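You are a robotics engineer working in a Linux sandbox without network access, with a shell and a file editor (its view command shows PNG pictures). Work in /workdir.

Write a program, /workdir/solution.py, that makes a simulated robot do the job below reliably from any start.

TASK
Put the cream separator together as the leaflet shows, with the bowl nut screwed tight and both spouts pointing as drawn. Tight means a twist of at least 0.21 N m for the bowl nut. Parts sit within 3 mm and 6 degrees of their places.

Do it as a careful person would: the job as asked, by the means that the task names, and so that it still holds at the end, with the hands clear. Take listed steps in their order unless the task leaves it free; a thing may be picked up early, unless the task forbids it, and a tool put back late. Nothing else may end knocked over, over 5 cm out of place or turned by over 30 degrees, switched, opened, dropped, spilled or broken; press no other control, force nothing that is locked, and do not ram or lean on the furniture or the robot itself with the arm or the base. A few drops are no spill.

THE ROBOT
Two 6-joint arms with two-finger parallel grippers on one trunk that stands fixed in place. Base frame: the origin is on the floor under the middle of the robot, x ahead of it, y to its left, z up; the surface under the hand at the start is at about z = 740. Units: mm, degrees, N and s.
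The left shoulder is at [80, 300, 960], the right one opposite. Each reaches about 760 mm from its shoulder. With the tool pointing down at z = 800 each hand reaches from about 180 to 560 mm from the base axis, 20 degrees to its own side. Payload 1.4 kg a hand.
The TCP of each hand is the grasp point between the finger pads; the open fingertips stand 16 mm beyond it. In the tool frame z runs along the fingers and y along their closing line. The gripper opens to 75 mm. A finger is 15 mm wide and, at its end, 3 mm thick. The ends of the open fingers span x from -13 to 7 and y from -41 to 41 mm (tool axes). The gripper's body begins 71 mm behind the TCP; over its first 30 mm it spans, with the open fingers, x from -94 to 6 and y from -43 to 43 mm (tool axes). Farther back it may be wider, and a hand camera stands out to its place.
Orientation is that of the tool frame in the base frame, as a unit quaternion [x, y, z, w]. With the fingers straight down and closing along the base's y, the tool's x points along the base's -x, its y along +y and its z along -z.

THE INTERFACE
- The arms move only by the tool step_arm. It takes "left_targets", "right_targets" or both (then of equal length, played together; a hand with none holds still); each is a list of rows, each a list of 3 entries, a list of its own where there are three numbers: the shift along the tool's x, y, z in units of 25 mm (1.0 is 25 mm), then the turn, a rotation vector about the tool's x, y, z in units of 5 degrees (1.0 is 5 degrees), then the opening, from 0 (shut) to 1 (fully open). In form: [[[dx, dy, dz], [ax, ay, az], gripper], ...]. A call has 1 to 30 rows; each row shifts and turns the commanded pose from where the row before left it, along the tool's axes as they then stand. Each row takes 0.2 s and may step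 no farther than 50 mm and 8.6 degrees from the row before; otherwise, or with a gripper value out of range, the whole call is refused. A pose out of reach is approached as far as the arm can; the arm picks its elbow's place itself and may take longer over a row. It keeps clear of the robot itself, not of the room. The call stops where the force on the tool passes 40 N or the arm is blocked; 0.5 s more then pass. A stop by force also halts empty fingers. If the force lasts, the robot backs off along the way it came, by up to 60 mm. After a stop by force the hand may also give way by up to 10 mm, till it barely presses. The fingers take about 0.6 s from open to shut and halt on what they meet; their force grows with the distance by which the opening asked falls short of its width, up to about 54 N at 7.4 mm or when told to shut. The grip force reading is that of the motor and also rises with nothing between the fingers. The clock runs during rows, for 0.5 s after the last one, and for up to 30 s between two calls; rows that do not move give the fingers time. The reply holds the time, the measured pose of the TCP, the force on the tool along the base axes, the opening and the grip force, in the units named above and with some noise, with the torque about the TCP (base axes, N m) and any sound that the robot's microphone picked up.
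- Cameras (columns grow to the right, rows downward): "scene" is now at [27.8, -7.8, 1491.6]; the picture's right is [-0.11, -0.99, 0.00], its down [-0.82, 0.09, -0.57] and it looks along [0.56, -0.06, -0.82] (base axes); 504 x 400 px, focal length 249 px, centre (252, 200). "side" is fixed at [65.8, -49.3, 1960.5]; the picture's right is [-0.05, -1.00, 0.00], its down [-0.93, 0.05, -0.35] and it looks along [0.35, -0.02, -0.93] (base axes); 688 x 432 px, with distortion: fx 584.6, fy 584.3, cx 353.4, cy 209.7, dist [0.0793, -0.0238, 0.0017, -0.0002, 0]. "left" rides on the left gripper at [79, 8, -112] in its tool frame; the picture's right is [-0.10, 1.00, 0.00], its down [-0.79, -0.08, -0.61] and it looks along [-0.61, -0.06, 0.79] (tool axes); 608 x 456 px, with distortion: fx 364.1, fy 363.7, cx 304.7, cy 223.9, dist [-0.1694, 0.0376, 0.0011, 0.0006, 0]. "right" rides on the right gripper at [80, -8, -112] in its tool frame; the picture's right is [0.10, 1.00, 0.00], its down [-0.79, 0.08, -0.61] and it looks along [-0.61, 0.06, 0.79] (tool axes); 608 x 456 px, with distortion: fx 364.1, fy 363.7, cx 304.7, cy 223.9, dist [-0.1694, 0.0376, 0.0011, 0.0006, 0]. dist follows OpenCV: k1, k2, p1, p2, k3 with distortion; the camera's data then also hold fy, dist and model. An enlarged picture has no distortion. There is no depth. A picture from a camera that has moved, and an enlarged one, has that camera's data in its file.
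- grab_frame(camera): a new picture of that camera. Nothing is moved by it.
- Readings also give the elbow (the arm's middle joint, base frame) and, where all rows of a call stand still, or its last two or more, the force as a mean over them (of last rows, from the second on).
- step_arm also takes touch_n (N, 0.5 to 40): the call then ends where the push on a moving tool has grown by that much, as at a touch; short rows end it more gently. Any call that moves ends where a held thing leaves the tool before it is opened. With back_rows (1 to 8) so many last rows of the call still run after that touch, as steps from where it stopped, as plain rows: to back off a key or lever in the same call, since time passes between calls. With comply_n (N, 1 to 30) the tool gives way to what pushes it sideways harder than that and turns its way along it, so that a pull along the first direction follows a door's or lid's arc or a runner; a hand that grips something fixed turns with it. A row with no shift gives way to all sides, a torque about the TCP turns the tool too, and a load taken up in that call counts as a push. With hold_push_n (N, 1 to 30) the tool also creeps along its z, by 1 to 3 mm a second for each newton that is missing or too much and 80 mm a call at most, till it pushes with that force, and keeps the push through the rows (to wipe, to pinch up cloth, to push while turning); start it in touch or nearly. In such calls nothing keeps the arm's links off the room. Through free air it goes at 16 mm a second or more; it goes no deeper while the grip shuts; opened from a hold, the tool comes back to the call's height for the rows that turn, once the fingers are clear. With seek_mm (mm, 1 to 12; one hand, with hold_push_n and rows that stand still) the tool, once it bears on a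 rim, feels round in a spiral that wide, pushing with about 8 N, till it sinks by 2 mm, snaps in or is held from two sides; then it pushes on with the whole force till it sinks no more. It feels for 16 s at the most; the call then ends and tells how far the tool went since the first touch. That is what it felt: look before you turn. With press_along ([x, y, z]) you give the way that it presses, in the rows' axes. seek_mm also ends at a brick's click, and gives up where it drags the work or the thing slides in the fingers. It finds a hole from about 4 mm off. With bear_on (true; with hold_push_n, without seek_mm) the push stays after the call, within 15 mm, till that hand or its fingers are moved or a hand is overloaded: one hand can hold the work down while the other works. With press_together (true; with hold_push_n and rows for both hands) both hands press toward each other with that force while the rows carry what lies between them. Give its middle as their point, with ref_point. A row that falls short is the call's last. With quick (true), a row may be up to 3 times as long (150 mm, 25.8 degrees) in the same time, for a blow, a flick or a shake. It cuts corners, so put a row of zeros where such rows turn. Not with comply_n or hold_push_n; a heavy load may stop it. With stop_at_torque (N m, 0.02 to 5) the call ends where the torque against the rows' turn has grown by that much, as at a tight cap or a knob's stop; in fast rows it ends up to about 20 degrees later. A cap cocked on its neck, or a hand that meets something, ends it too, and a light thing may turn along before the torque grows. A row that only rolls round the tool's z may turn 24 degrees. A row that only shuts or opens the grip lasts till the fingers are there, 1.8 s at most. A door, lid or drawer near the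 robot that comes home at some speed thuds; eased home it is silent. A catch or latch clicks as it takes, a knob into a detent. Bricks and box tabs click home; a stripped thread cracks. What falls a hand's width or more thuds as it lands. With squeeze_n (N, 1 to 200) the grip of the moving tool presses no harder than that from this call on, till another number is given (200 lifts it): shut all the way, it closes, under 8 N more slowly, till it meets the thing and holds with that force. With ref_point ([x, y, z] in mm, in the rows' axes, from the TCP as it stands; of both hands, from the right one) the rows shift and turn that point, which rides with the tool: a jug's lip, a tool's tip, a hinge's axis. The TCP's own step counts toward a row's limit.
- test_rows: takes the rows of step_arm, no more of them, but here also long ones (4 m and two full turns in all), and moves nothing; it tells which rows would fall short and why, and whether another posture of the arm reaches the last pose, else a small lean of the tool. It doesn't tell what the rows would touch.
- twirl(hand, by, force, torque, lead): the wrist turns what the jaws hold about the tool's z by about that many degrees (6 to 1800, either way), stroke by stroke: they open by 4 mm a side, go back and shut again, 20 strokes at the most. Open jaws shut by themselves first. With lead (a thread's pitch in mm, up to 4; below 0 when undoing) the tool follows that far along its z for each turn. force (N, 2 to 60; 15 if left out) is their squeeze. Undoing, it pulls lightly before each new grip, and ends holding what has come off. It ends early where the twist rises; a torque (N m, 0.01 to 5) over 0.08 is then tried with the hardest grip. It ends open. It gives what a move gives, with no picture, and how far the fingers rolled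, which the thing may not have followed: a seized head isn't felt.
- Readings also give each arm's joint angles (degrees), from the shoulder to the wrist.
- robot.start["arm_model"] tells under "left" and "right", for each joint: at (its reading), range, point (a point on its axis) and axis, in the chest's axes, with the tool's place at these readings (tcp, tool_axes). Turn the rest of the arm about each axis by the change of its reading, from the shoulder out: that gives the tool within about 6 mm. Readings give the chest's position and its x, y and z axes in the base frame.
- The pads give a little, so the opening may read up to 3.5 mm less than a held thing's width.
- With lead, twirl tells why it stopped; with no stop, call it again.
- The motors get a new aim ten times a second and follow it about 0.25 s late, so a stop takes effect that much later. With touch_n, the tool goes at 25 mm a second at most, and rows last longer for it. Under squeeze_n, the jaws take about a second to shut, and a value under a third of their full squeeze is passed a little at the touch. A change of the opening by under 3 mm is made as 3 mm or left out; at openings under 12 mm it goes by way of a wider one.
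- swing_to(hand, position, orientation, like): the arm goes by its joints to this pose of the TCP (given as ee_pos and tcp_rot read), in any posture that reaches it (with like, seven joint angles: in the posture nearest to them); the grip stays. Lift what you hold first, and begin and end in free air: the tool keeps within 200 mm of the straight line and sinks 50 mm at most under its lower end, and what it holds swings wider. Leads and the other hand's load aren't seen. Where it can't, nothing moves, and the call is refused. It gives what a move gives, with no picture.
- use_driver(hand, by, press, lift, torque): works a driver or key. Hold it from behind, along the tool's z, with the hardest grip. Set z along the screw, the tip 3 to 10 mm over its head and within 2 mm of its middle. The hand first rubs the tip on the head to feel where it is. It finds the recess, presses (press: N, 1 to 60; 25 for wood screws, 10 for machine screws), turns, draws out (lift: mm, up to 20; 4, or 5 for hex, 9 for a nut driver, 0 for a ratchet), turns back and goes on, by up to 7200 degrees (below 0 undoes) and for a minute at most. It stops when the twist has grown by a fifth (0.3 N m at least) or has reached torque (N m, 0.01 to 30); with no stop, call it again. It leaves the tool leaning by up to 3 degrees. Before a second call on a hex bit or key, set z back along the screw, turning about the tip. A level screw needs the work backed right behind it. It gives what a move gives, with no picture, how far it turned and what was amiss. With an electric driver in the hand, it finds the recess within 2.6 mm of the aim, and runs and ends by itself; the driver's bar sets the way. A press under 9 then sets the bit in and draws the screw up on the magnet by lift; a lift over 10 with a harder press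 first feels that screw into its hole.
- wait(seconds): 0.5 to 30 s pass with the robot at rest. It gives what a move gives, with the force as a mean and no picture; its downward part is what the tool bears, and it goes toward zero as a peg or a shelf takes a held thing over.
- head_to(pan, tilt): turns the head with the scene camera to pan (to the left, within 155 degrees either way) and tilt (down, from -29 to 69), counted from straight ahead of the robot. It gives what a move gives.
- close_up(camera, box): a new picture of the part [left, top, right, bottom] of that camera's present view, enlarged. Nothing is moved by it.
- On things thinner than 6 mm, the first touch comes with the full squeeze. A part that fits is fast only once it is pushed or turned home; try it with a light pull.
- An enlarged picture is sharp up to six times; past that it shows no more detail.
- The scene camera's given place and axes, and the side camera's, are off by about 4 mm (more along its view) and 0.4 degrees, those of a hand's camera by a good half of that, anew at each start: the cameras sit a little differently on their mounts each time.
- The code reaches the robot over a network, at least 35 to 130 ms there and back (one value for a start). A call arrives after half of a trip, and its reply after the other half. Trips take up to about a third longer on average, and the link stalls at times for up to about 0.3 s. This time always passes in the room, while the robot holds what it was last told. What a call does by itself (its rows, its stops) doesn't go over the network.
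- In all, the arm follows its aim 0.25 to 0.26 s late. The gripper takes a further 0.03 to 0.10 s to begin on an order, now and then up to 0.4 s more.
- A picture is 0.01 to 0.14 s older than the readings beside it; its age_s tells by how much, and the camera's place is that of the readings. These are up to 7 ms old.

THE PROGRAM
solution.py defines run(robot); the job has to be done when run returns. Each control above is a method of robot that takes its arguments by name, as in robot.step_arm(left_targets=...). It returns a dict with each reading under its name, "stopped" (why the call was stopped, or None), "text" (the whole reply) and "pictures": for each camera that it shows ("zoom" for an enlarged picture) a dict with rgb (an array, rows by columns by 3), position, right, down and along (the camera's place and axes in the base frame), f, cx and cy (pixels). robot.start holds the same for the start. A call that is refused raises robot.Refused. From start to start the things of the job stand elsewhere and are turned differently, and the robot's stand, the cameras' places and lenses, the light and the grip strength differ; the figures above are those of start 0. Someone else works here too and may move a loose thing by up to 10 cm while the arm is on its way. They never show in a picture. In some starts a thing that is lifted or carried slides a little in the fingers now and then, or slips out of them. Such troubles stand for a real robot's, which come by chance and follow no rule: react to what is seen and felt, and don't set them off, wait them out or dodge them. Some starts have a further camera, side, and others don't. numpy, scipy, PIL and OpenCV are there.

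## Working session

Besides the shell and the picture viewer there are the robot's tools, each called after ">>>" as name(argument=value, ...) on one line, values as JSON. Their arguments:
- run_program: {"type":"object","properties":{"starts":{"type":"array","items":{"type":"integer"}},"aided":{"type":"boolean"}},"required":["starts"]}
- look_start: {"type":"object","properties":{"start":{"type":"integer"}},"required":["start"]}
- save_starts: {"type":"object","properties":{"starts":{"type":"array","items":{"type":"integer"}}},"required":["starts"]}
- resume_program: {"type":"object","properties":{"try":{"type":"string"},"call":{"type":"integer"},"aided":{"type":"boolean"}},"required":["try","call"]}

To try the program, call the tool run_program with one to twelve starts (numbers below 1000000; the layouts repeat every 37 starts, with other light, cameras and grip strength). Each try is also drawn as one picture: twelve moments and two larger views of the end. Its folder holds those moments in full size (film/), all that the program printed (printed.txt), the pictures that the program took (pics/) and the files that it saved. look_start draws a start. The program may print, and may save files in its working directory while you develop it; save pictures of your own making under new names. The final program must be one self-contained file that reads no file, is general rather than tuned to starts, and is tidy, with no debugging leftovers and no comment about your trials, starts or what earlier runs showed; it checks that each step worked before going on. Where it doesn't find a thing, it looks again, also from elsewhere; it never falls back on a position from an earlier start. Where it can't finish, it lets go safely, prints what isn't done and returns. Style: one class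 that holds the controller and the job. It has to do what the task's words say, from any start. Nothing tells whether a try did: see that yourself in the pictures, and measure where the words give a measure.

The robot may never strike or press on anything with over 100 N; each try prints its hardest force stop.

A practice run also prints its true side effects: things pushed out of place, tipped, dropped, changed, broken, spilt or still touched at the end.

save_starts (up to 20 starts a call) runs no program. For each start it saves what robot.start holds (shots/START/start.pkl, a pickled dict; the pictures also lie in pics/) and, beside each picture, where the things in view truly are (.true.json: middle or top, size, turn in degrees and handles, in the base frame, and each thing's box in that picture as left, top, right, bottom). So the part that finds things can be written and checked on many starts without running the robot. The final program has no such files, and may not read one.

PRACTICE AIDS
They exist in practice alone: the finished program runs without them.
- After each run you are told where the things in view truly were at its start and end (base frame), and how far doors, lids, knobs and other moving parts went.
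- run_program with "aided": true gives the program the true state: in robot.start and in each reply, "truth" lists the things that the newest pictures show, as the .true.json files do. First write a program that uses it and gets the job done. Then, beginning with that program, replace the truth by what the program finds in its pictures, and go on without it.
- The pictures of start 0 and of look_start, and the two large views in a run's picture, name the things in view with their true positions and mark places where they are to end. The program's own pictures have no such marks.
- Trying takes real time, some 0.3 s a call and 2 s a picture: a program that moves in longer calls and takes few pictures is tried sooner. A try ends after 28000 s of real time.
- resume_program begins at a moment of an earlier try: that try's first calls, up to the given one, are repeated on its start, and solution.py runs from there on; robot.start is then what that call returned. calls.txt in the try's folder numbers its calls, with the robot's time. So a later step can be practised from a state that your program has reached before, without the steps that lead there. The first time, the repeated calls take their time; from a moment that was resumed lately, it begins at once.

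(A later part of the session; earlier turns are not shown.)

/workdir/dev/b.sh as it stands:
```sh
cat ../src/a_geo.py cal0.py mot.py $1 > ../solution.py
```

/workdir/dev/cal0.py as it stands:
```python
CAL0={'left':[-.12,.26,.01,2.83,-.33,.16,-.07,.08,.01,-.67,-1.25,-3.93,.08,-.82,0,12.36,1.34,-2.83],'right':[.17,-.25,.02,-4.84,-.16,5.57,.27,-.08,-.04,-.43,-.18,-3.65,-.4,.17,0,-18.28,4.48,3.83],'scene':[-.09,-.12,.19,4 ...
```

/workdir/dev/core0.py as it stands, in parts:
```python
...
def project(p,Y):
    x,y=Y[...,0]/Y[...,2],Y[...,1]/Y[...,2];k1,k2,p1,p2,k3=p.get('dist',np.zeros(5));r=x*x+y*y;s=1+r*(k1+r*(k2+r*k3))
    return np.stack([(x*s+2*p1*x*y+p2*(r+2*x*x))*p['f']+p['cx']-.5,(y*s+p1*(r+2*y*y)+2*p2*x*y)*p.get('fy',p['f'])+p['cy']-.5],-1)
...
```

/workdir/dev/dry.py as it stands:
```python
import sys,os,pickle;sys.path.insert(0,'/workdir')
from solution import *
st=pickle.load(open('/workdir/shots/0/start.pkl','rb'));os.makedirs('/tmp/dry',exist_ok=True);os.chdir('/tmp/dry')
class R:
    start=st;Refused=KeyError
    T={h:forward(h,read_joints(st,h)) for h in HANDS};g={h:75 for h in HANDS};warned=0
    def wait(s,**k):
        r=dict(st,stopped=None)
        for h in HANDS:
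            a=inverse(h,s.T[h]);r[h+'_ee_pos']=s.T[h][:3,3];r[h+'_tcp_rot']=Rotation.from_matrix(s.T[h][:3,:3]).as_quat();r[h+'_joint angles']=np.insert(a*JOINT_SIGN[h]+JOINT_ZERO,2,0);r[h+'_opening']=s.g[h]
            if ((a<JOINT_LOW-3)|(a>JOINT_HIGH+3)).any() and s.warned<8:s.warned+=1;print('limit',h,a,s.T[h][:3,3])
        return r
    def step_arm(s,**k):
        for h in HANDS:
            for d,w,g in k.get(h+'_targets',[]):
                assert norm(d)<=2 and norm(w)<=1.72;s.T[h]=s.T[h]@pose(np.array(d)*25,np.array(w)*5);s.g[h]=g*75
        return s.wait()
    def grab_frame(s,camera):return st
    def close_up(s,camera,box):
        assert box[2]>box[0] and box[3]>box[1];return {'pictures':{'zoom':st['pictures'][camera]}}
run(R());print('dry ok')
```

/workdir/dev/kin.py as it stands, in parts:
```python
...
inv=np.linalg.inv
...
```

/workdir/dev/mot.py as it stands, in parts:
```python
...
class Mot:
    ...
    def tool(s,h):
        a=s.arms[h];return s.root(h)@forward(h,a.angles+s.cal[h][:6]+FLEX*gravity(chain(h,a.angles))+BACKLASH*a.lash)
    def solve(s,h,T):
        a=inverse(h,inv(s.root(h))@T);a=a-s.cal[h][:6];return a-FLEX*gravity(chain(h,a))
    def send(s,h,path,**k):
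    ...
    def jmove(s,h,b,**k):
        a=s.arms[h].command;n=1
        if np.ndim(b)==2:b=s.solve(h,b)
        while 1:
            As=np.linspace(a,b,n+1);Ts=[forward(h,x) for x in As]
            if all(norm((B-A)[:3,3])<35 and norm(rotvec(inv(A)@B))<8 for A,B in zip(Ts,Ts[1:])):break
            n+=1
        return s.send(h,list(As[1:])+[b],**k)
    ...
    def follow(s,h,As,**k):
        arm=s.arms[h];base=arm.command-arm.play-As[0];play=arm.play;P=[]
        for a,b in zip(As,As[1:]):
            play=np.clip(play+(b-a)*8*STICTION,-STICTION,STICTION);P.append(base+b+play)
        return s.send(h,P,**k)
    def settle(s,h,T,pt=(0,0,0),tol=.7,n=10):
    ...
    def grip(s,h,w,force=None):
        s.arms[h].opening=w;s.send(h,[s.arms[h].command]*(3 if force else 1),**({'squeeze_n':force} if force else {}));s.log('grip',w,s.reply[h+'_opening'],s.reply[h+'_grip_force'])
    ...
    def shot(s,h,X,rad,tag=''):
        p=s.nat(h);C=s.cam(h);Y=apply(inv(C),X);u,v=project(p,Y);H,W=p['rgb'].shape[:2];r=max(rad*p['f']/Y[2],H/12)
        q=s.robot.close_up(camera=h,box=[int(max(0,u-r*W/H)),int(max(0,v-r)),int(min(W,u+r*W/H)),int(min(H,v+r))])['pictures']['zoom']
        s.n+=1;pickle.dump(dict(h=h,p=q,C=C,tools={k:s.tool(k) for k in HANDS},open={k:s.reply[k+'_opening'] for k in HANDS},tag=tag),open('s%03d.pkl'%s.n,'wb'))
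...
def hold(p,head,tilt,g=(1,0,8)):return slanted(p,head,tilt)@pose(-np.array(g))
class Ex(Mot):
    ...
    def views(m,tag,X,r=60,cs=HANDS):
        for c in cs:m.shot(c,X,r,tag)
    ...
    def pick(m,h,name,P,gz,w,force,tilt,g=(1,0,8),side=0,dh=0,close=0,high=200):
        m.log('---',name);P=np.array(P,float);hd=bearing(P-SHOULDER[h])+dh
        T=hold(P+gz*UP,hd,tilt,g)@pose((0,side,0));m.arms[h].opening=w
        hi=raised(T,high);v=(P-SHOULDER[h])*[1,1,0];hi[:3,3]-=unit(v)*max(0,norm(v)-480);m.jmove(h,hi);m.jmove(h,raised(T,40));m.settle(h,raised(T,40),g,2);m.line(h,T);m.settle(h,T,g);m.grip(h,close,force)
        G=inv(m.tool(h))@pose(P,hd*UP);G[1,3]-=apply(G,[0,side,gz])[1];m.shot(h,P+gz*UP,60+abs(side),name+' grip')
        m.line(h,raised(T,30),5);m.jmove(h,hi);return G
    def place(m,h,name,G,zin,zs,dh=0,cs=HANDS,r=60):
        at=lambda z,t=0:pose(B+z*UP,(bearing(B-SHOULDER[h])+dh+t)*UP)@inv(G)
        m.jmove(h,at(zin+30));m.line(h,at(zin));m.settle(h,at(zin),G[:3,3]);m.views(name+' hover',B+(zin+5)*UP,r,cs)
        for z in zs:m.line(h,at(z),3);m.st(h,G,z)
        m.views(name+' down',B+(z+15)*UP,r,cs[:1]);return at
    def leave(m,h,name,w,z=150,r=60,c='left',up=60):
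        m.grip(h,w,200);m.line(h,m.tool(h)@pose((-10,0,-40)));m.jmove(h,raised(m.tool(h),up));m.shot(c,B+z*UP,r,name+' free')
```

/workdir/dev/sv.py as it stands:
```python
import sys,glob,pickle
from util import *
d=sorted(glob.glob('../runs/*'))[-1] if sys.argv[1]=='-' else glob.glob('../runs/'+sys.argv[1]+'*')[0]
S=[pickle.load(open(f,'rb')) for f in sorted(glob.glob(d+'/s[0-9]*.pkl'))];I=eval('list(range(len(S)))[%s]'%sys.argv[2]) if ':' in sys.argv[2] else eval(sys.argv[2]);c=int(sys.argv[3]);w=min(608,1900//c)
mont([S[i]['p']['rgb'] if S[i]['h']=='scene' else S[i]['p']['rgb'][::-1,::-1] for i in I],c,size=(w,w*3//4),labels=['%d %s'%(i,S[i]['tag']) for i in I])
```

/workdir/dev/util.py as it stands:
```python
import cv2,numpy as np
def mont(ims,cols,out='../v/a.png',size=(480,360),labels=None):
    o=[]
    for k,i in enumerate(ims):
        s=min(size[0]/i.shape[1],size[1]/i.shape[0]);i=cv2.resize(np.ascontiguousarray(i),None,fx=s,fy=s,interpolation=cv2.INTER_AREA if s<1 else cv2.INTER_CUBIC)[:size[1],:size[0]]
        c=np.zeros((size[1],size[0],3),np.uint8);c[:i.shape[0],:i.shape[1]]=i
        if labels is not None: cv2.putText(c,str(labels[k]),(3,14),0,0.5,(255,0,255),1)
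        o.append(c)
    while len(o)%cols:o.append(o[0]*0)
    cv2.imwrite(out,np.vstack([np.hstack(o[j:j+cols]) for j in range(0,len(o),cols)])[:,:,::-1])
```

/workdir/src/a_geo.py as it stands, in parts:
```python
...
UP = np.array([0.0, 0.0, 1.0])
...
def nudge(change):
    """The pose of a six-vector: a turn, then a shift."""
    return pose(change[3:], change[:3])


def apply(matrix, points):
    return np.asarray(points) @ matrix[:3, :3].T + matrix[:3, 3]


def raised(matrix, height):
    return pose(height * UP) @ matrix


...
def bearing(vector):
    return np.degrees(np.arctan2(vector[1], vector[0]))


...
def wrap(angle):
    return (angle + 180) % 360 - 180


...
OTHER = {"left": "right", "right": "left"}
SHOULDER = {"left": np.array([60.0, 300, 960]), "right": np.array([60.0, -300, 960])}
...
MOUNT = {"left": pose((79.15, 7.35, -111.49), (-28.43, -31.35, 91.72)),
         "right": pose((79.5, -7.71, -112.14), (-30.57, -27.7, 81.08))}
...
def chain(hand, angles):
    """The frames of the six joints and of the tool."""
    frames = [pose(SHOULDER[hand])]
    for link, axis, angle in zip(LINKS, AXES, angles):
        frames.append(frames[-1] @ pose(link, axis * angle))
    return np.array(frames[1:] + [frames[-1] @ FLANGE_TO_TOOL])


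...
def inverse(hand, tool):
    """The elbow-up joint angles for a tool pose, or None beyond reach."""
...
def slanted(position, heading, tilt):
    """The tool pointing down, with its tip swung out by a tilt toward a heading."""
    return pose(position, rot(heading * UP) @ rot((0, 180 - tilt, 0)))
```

>>> run_program(starts=[0], aided=true)

```text
start 0: the program ran to its end; ended at 48 s after 544 calls; force stops 0; side effects: none; picture: runs/015_start0/film.png
truly, at the start (base frame, mm): bowl bottom middle [608.0, -280.0, 780.0], turned 97.0 degrees; rubber ring middle [480.0, -379.0, 751.0], turned -68.0 degrees; distributor cone middle [558.0, -528.0, 759.0], turned 40.0 degrees; cone disc middle [301.0, -315.0, 768.0], turned -92.0 degrees; cone disc middle [298.0, -397.0, 768.0], turned -92.0 degrees; cone disc middle [295.0, -479.0, 768.0], turned -92.0 degrees; cone disc middle [292.0, -561.0, 768.0], turned -92.0 degrees; cone disc middle [383.0, -318.0, 768.0], turned -92.0 degrees; cone disc middle [380.0, -400.0, 768.0], turned -92.0 degrees; cone disc middle [374.0, -564.0, 768.0], turned -92.0 degrees; necked disc middle [377.0, -482.0, 773.0], turned -92.0 degrees; bowl hood middle [604.0, -399.0, 769.0], turned -117.0 degrees; milk spout middle [571.0, 56.0, 769.0], turned -14.0 degrees; cream spout middle [348.0, 353.0, 757.0], turned -100.0 degrees; float chamber middle [393.0, 67.0, 761.0], turned -179.0 degrees; float middle [293.0, -104.0, 753.0], turned -144.0 degrees
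truly, at the end (base frame, mm): bowl bottom middle [608.0, -280.0, 780.0], turned 97.0 degrees; rubber ring middle [480.0, -379.0, 751.0], turned -68.0 degrees; distributor cone middle [558.0, -528.0, 759.0], turned 40.0 degrees; cone disc middle [301.0, -315.0, 768.0], turned -92.0 degrees; cone disc middle [298.0, -397.0, 768.0], turned -92.0 degrees; cone disc middle [295.0, -479.0, 768.0], turned -92.0 degrees; cone disc middle [292.0, -561.0, 768.0], turned -92.0 degrees; cone disc middle [383.0, -318.0, 768.0], turned -92.0 degrees; cone disc middle [380.0, -400.0, 768.0], turned -92.0 degrees; cone disc middle [374.0, -564.0, 768.0], turned -92.0 degrees; necked disc middle [377.0, -482.0, 773.0], turned -92.0 degrees; bowl hood middle [604.0, -399.0, 769.0], turned -117.0 degrees; milk spout middle [571.0, 56.0, 769.0], turned -14.0 degrees; cream spout middle [348.0, 353.0, 757.0], turned -100.0 degrees; float chamber middle [393.0, 67.0, 761.0], turned -179.0 degrees; float middle [293.0, -104.0, 753.0], turned -144.0 degrees
47.6 21.2
```

```bash
cd /workdir/dev; cat > t.py <<'E'
import sys,pickle,re;sys.path.insert(0,'../src')
from a_geo import *
from util import *
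from scipy.optimize import least_squares
np.set_printoptions(precision=1,suppress=True,linewidth=200)
out=pickle.load(open('../runs/015_start0/out.pkl','rb'));D=[];free=[]
import collections;print(collections.Counter(re.sub(r'.*\(row \d+: ([^;]*);.*',r'\1',o[2]) for o in out))
for T,g,t in out:
    m=re.search(r"\(row (\d+): the arm would meet the robot's body; short by ([\d.]+)",t)
    if m and int(m[1])>1:D.append((raised(T,220-20*(int(m[1])-1)+float(m[2])),g))
    elif not m and 'every' in t:free.append((T,g))
print(len(D),len(free))
im=np.full((900,1500,3),255,np.uint8)
for S,col in((free,(0,160,0)),(D,(255,0,0))):
  for T,g in S:
    c=apply(T,[80,-8,-112]);P=apply(T,[(x,y,z) for x in(-94,6) for y in(-g*37-30,g*37+30) for z in(-60,)]);b=P[P[:,0].argmin()]
    cv2.circle(im,(int(c[0]*1.5),int((1100-c[2])*1.5)),2,col,-1);cv2.circle(im,(int(c[0]*1.5)+500,int(-c[1]*1.2+60)),2,col,-1);cv2.circle(im,(int(b[0]*1.5)+1000,int((1100-b[2])*1.5)),2,col,-1)
im[::75,::3]=0;im[::3,:500:75]=0;im[::3,500:1000:75]=0;im[::3,1000::75]=0
mont([im],1,size=(1250,750))
pickle.dump((D,free),open('keep.pkl','wb'))
E
python t.py
```

```text
Counter({'every row is in reach': 343, "the arm would meet the robot's body": 157})
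157 343
```

View /workdir/v/a.png

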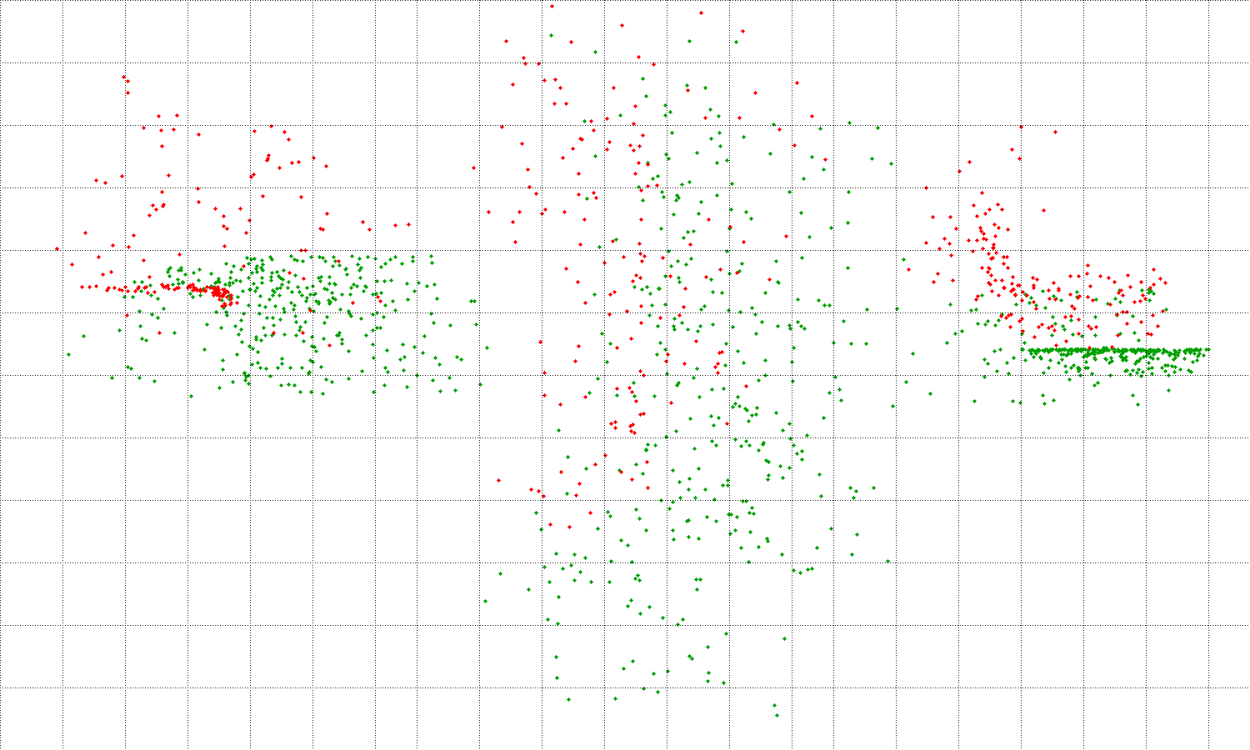

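```bash
cd /workdir/dev; cat > t.py <<'E'
import sys,pickle,re;sys.path.insert(0,'../src')
from a_geo import *
from util import *
from core0 import project
from cal0 import *
np.set_printoptions(precision=0,suppress=True,linewidth=200)
D,free=pickle.load(open('keep.pkl','rb'))
def bd(P):return norm(np.maximum(np.c_[P[:,0]-160,abs(P[:,1])-420,P[:,2]-845],0),axis=1)
def f(T,g):
    a=inverse('right',T);fr=chain('right',a)
    B=apply(T,[(x,y,z) for x in(-94,6) for y in(-g*37-30,g*37+30) for z in(-60,)]);tip=apply(T,[(0,y,16) for y in(-g*37-3,g*37+3)])
    return np.r_[bd(apply(T,[[80,-8,-112]])),bd(B).min(),bd(tip).min(),a,apply(T,[80,-8,-112])]
R=np.array([f(*d) for d in D]);F=np.array([f(*d) for d in free])
print(np.percentile(R[R[:,0]<35,0],[0,10,50,90,100]),np.sort(F[:,0])[:8],np.sort(F[:,1])[:8],np.sort(F[:,2])[:8])
X=R[R[:,0]>31];print(np.sort(X[:,1]));print(X[(X[:,1]>22)&(X[:,2]>15)])
F=pickle.load(open('../runs/015_start0/fing.pkl','rb'));ims=[]
for h,w,b,p in (F[0],F[16]):
    C=MOUNT[h]@nudge(CAL0[h][6:12]);Y,Z=np.meshgrid(np.arange(-100,100,.25),np.arange(-100,30,.25))
    uv=project(p,apply(inv(C),np.dstack([Y*0+6.5,Y,Z])));im=cv2.remap((255*(p['rgb']/255.)**.55).astype(np.uint8),uv.astype(np.float32),None,2)
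    im[::40,::4]=(255,255,0);im[::4,::40]=(255,255,0);im[400]=(255,0,0);im[:,400]=(255,0,0);ims.append(im)
mont(ims,2,size=(800,520))
E
python t.py
```

```text
[20. 22. 25. 30. 34.] [18. 19. 20. 21. 23. 23. 24. 27.] [0. 0. 0. 0. 0. 0. 0. 1.] [ 4. 11. 20. 21. 22. 22. 23. 24.]
[  0.   0.   2.   2.   3.   5.   9.  15.  15.  15.  18.  19.  19.  21.  22.  22.  23.  23.  23.  24.  25.  26.  26.  27.  27.  29.  29.  30.  30.  30.  31.  31.  31.  32.  33.  33.  35.  36.  37.
  39.  41.  45.  47.  49.  49.  49.  50.  52.  53.  54.  56.  56.  57.  57.  60.  60.  62.  63.  64.  69.  70.  70.  73.  73.  77.  79.  82.  82.  83.  84.  85.  87.  87.  90.  91. 104. 126. 128.
 136. 150. 154.]
[[  56.   56.   21.   73.  -13.   57.  -50.  -35.  -80.   46. -118.  901.]
 [ 137.   22.   26.  -43.   -5.   60.  -48.   15.  -64.  224. -291.  966.]
 [ 173.   23.   75.   63.   26.   24.  -50.    0.   79.  316.  -66.  920.]
 [ 158.   31.   32.   67.    6.   47.  -46.  -15.   66.  251. -177.  974.]
 [  49.   33.   40.   50.  -19.   67.  -68.  -16.  -40.   79. -192.  894.]
 [ 162.  128.   61.  -28.  -26.   48.  -35.   -4.  -16.  127. -311. 1007.]
 [ 183.   22.   77.   58.   18.   36.  -54.   -0.   91.  327. -110.  921.]
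 [ 181.  136.   60.  -34.  -21.   45.  -28.    0.    3.  102. -346. 1026.]
 [ 157.   85.   15.  -20.  -21.   57.  -34.   -6.   75.  139. -463.  996.]
 [  34.   47.   82.   33.  -13.   69.  -78.  -11.  -26.  120. -219.  879.]
 [ 160.   36.   28.   78.   22.   24.  -36.  -17.   59.  231.  -68.  988.]
 [ 132.   25.   43.   57.   11.   44.  -54.   -2.   58.  262. -192.  929.]
 [ 159.   56.   26.   77.   30.    8.  -37.   -5.   75.  261.   19.  967.]
 [ 138.   91.   15.  -39.  -22.   56.  -37.   -2.  -27.  129. -296.  983.]
 [  68.   49.   18.   64.   -2.   49.  -51.  -22.  -80.   68.  -77.  913.]
 [ 190.  154.   83.   14.  -33.   46.  -24.    2.   12.  102. -323. 1035.]
 [  32.   82.  137.   53.   22.   30.  -57.  -35.  -82.  190.  -14.  857.]
 [  59.   41.   24.   64.   -1.   52.  -70.  -13.  -32.   90. -137.  904.]
 [ 164.   39.   18.   84.   19.   28.  -39.  -21.   71.  217.  -40.  999.]
 [  32.   60.  102.  -64.   -3.   63.  -88.    8.   15.   92. -440.  870.]
 [ 153.   27.   46.   53.    9.   47.  -57.    3.   79.  295. -186.  916.]
 [ 164.   29.   40.   84.   33.    8.  -35.  -24.   74.  228.   37.  994.]
 [ 139.   29.   16.   45.   -9.   62.  -44.  -14.   57.  214. -314.  973.]
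 [ 153.  104.   29.  -47.  -12.   47.  -35.   -0.   -5.  115. -354.  998.]
 [ 152.   31.   52.   65.   24.   25.  -50.    2.   68.  291.  -80.  922.]
 [ 120.   30.   27.   53.    2.   53.  -57.    6.   64.  256. -223.  917.]
 [ 193.  150.   80.    6.  -27.   45.  -23.   -1.   -6.   99. -292. 1038.]
 [  37.   31.   27.   55.  -10.   61.  -52.  -31.  -88.   89. -120.  882.]
 [  57.   26.   25.   33.  -15.   66.  -57.  -14.  -67.  103. -160.  902.]
 [  33.  126.  155.  -35.   12.   52.  -85.    9.   21.  185. -438.  858.]
 [ 147.   90.   21.  -59.   -1.   42.  -36.    3.  -25.  159. -372.  992.]]
```

View /workdir/v/a.png

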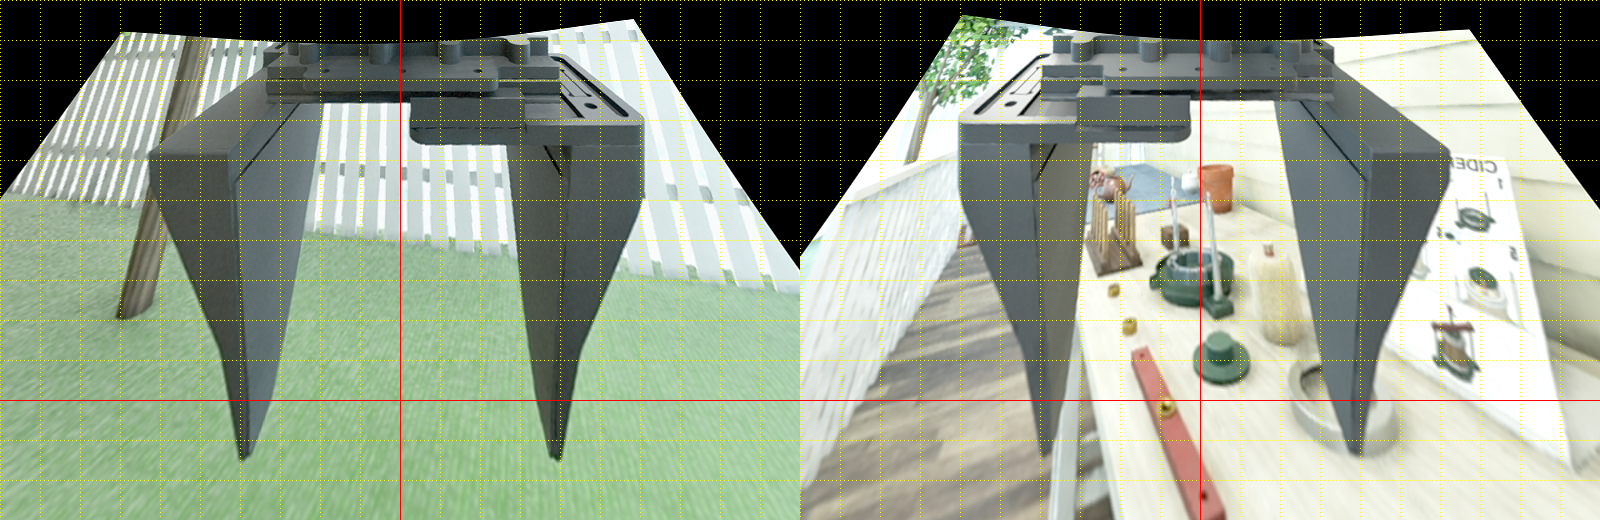

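```bash
cd /workdir/dev; cat > e8.py <<'E'
def run(robot):
    m=Ex(robot);h='right';arm=m.arms[h]
    m.jmove('left',slanted(B+[-30,110,210],-72,42))
    G=m.pick(h,'bottom',(608,-280,740),32,40,200,35);at=m.place(h,'bottom',G,125,[113,105.5],cs=[],dh=27);m.leave(h,'bottom',40)
    G=m.pick(h,'ring',(480,-379,749),2,16,10,25,g=(2,0,12),side=28.8,dh=-46);m.place(h,'ring',G,195,[135,122],cs=[]);m.leave(h,'ring',14)
    G=m.pick(h,'hood',(604,-399,740),53,55,30,35,g=(2,0,9));m.place(h,'hood',G,192,[125,114],cs=[]);m.leave(h,'hood',55,up=30)
    g=(3,0,11);G=m.pick(h,'nut',(579,-182.2,740),7,50,14,38,g=g,high=230,dh=45);m.place(h,'nut',G,192,[184],dh=55,cs=[])
    hd=bearing(B-SHOULDER[h]);z=185
    def at(u):return hold(B+(z+7+(u-55)/180)*UP,hd+u,38,g)
    def st(t):m.st(h,G,'%s %.1f'%(t,wrap(bearing(m.tool(h)[:3,2])-hd)));return m.reply[h+'_ft_torque'][2]
    def sweep(a,b,n,**k):
        As=np.array([m.solve(h,at(u)) for u in np.linspace(a,b,n)]);As[0]=arm.angles;return m.follow(h,As,**k)
    def back():
        m.grip(h,48,200)
        while m.reply[h+'_opening']<44:m.grip(h,48)
        sweep(wrap(bearing(m.tool(h)[:3,2])-hd),55,16);m.settle(h,at(55),g,1.2,4)
    for k in range(26):
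        m.grip(h,0,14);sweep(55,-55,16);tq=st(k);z=max(173.3,z-.6);back()
        if k%6==0 or k>17:m.shot('left',B+180*UP,30,'%d'%k)
        if tq>.18:break
    m.grip(h,0,30);st('gripped');c=arm.command.copy()
    for u in range(2,24,2):
        A=m.solve(h,at(55-u))-m.solve(h,at(55));m.send(h,[c+A])
        if st('tight %d'%u)>.7:break
    m.views('tight',B+180*UP,30);m.send(h,[arm.angles]);m.leave(h,'nut',46,180,30)
    m.jmove('left',slanted(B+[-30,200,260],-52,42));m.jmove(h,slanted(B+[-70,-130,270],45,42))
    h='left'
    for name,P,gz,side,dh,zin,zs in[('milk',(539.2,64.2,740),53,54.3,0,200,[125,112,106,103]),('cream',(354.1,386.1,740),28,54.3,0,205,[170,160,156]),('chamber',(393,67,740),32,54.3,0,205,[190,185,182]),('float',(293,-104,740),21,0,0,240,[205,197,193]),('tank',(545.4,262,740),74,86,0,245,[228,222,218]),('plug',(337.4,-439.6,762),76,0,-45,320,[262,245,238,234])]:
        h='left' if side else 'right';o=OTHER[h]
        if name=='float':m.jmove('left',slanted(B+[-60,170,300],-62,45))
        if name=='tank':m.jmove(o,slanted(B+[-80,-150,300],45,42))
        if name=='plug':m.jmove(o,slanted(B+[-90,190,350],-62,45))
        G=m.pick(h,name,P,gz,22 if side else 36,200 if side else 20,{'tank':55,'float':25,'plug':38}.get(name,45),g=(1,0,7) if side else (2,0,10),side=side,dh=dh,high=240 if name!='plug' else 300)
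        m.place(h,name,G,zin,zs,cs=[o,h,'scene'],r=110 if side else 70,dh=0);m.leave(h,name,18 if side else 34,zs[-1]+20,110,o,up=40);m.shot('scene',B+(zs[-1]+20)*UP,110,name+' seated')
E
sed -i 's/m.jmove(h,at(zin+30));m.line(h,at(zin));m.settle/m.jmove(h,at(zin+12));m.line(h,at(zin));m.settle/' mot.py
sh b.sh e8.py; python dry.py 2>&1 | tail -12; tail -2 /tmp/dry/log.txt
```

```text
limit right [-16.14   6.17 -28.18   2.93 -30.22 -54.94] [ 339.59 -435.63 1138.78]
limit right [-16.14   6.17 -28.18   2.93 -30.22 -54.94] [ 339.59 -435.63 1138.78]
dry ok
234 [  0.    -0.01 234.  ] [-0.  0. -0. -0.  0. -0.] [0.6, 0.3, -0.3] 0.01 0.0
grip 34 34.0 0.0
```

```bash
cd /workdir/dev; sed -i "s/'plug':38/'plug':42/; s/else 300)/else 305)/" e8.py; sed -i "s/76,0,-45,320/76,0,-35,320/" e8.py; sh b.sh e8.py; python dry.py 2>&1 | tail -4
```

```text
dry ok
```

>>> run_program(starts=[0], aided=true)

```text
start 0: the program crashed; ended at 440 s after 258 calls; force stops 0; side effects: none; picture: runs/016_start0/film.png
truly, at the start (base frame, mm): bowl bottom middle [608.0, -280.0, 780.0], turned 97.0 degrees; rubber ring middle [480.0, -379.0, 751.0], turned -68.0 degrees; distributor cone middle [558.0, -528.0, 759.0], turned 40.0 degrees; cone disc middle [301.0, -315.0, 768.0], turned -92.0 degrees; cone disc middle [298.0, -397.0, 768.0], turned -92.0 degrees; cone disc middle [295.0, -479.0, 768.0], turned -92.0 degrees; cone disc middle [292.0, -561.0, 768.0], turned -92.0 degrees; cone disc middle [383.0, -318.0, 768.0], turned -92.0 degrees; cone disc middle [380.0, -400.0, 768.0], turned -92.0 degrees; cone disc middle [374.0, -564.0, 768.0], turned -92.0 degrees; necked disc middle [377.0, -482.0, 773.0], turned -92.0 degrees; bowl hood middle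 [604.0, -399.0, 769.0], turned -117.0 degrees; milk spout middle [571.0, 56.0, 769.0], turned -14.0 degrees; cream spout middle [348.0, 353.0, 757.0], turned -100.0 degrees; float chamber middle [393.0, 67.0, 761.0], turned -179.0 degrees; float middle [293.0, -104.0, 753.0], turned -144.0 degrees
truly, at the end (base frame, mm): bowl bottom middle [534.0, -263.0, 780.0], turned 99.0 degrees; rubber ring middle [451.0, -118.0, 842.0], turned 14.0 degrees; distributor cone middle [558.0, -528.0, 759.0], turned 40.0 degrees; cone disc middle [301.0, -315.0, 768.0], turned -92.0 degrees; cone disc middle [298.0, -397.0, 768.0], turned -92.0 degrees; cone disc middle [295.0, -479.0, 768.0], turned -92.0 degrees; cone disc middle [292.0, -561.0, 768.0], turned -92.0 degrees; cone disc middle [383.0, -318.0, 768.0], turned -92.0 degrees; cone disc middle [380.0, -400.0, 768.0], turned -92.0 degrees; cone disc middle [374.0, -564.0, 768.0], turned -92.0 degrees; necked disc middle [377.0, -482.0, 773.0], turned -92.0 degrees; bowl hood middle [450.0, -118.0, 874.0], turned -81.0 degrees; milk spout middle [571.0, 56.0, 769.0], turned -14.0 degrees; cream spout middle [348.0, 353.0, 757.0], turned -100.0 degrees; float chamber middle [393.0, 67.0, 761.0], turned -179.0 degrees; float middle [293.0, -104.0, 753.0], turned -144.0 degrees
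Traceback (most recent call last):
  File "solution.py", line 281, in run
    m.grip(h,0,14);sweep(55,-55,16);tq=st(k);z=max(173.3,z-.6);back()
                                                               ~~~~^^
  File "solution.py", line 279, in back
    sweep(wrap(bearing(m.tool(h)[:3,2])-hd),55,16);m.settle(h,at(55),g,1.2,4)
    ~~~~~^^^^^^^^^^^^^^^^^^^^^^^^^^^^^^^^^^^^^^^^^
  File "solution.py", line 275, in sweep
    As=np.array([m.solve(h,at(u)) for u in np.linspace(a,b,n)]);As[0]=arm.angles;return m.follow(h,As,**k)
                                                                                        ~~~~~~~~^^^^^^^^^^
  File "solution.py", line 213, in follow
    return s.send(h,P,**k)
           ~~~~~~^^^^^^^^^
  File "solution.py", line 190, in send
    s.reply=s.robot.step_arm(**{h+'_targets':rows},**k);arm.command=np.array(a)
            ~~~~~~~~~~~~~~~~^^^^^^^^^^^^^^^^^^^^^^^^^^^
Refused: row 1 steps farther than a row can; nothing moved
```

```bash
cd /workdir/dev; grep -v 'settle\|grip [^0]' $(ls -d ../runs/* | tail -1)/log.txt | awk '/^16 -/{p=1} p' | grep -v 'grip 0 3[01]'; python sv.py - : 7
```

```text
16 -55.4 [  1.25  -2.16 178.99] [ 0.05  0.33 -0.49  0.46 -0.28 -0.02] [-2.3, -2.3, -0.9] 0.04 0.7
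grip 0 0.4 0.1
17 -54.8 [  1.39  -1.73 176.29] [ 0.05  0.58 -0.75  0.89 -0.3  -0.11] [-1.7, -1.9, -0.5] 0.04 0.4
grip 0 0.0 41.5
18 -54.6 [  0.06  -1.5  174.63] [-0.01  0.72 -1.06  0.98 -0.32 -0.17] [-1.8, -1.0, -0.5] 0.04 0.0
grip 0 0.0 0.0
19 -55.3 [  0.66  -3.44 174.71] [ 0.01  0.41 -0.53  0.53 -0.44 -0.35] [-1.9, -2.4, -1.1] 0.03 0.0
grip 0 0.0 0.0
20 -55.0 [  0.51  -1.17 171.7 ] [-0.03  0.52 -0.72  0.74 -0.4  -0.26] [-2.1, -1.6, -0.9] 0.06 0.0
```

```bash
cd /workdir/dev; head -8 ../runs/016*/log.txt; cat ../runs/016*/calls.txt | head -12 | tr '\n' ';'; python - <<'E'
from util import *
import glob,pickle
f=sorted(glob.glob('../runs/016*/film/*'))
ims=[pickle.load(open(glob.glob('../runs/016*/s001.pkl')[0],'rb'))['p']['rgb'][::-1,::-1]]
for s in (1,2,4,7,8,9,10,19,24,26,28):
    g=glob.glob(f'../shots/{s}/pics/*side.png') or glob.glob(f'../shots/{s}/pics/*scene.png');ims.append(cv2.imread(g[0])[:,:,::-1])
mont(ims,3,size=(640,400),labels=['grip',1,2,4,7,8,9,10,19,24,26,28])
E
```

```text
--- bottom
settle right 2.5/-2.8/0.4 0.5/-2.1/0.2
settle right 0.5/-2.4/0.6 0.8/-0.3/0.3 0.2/1.8/0.2 1.7/-0.4/0.2 1.5/-0.4/0.2 0.7/-0.8/0.1
grip 0 0.0 41.5
settle right 0.3/-0.5/0.3
113 [ -0.7    0.78 112.77] [ 0.28  0.95 -0.36  0.32  0.13  0.03] [0.0, -0.6, 1.1] 0.01 0.0
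105.5 [ -0.69   0.53 105.51] [ 0.18  0.65  0.25 -0.47 -0.09 -0.25] [-0.1, 0.0, 0.4] 0.02 0.0
grip 40 40.0 0.1
1 3.0 s step_arm;2 6.7 s step_arm;3 8.7 s step_arm;4 9.4 s step_arm;5 11.2 s step_arm;6 11.9 s step_arm;7 12.7 s step_arm;8 13.4 s step_arm;9 14.2 s step_arm;10 15.0 s step_arm;11 16.5 s step_arm;12 16.6 s grab_frame;
```

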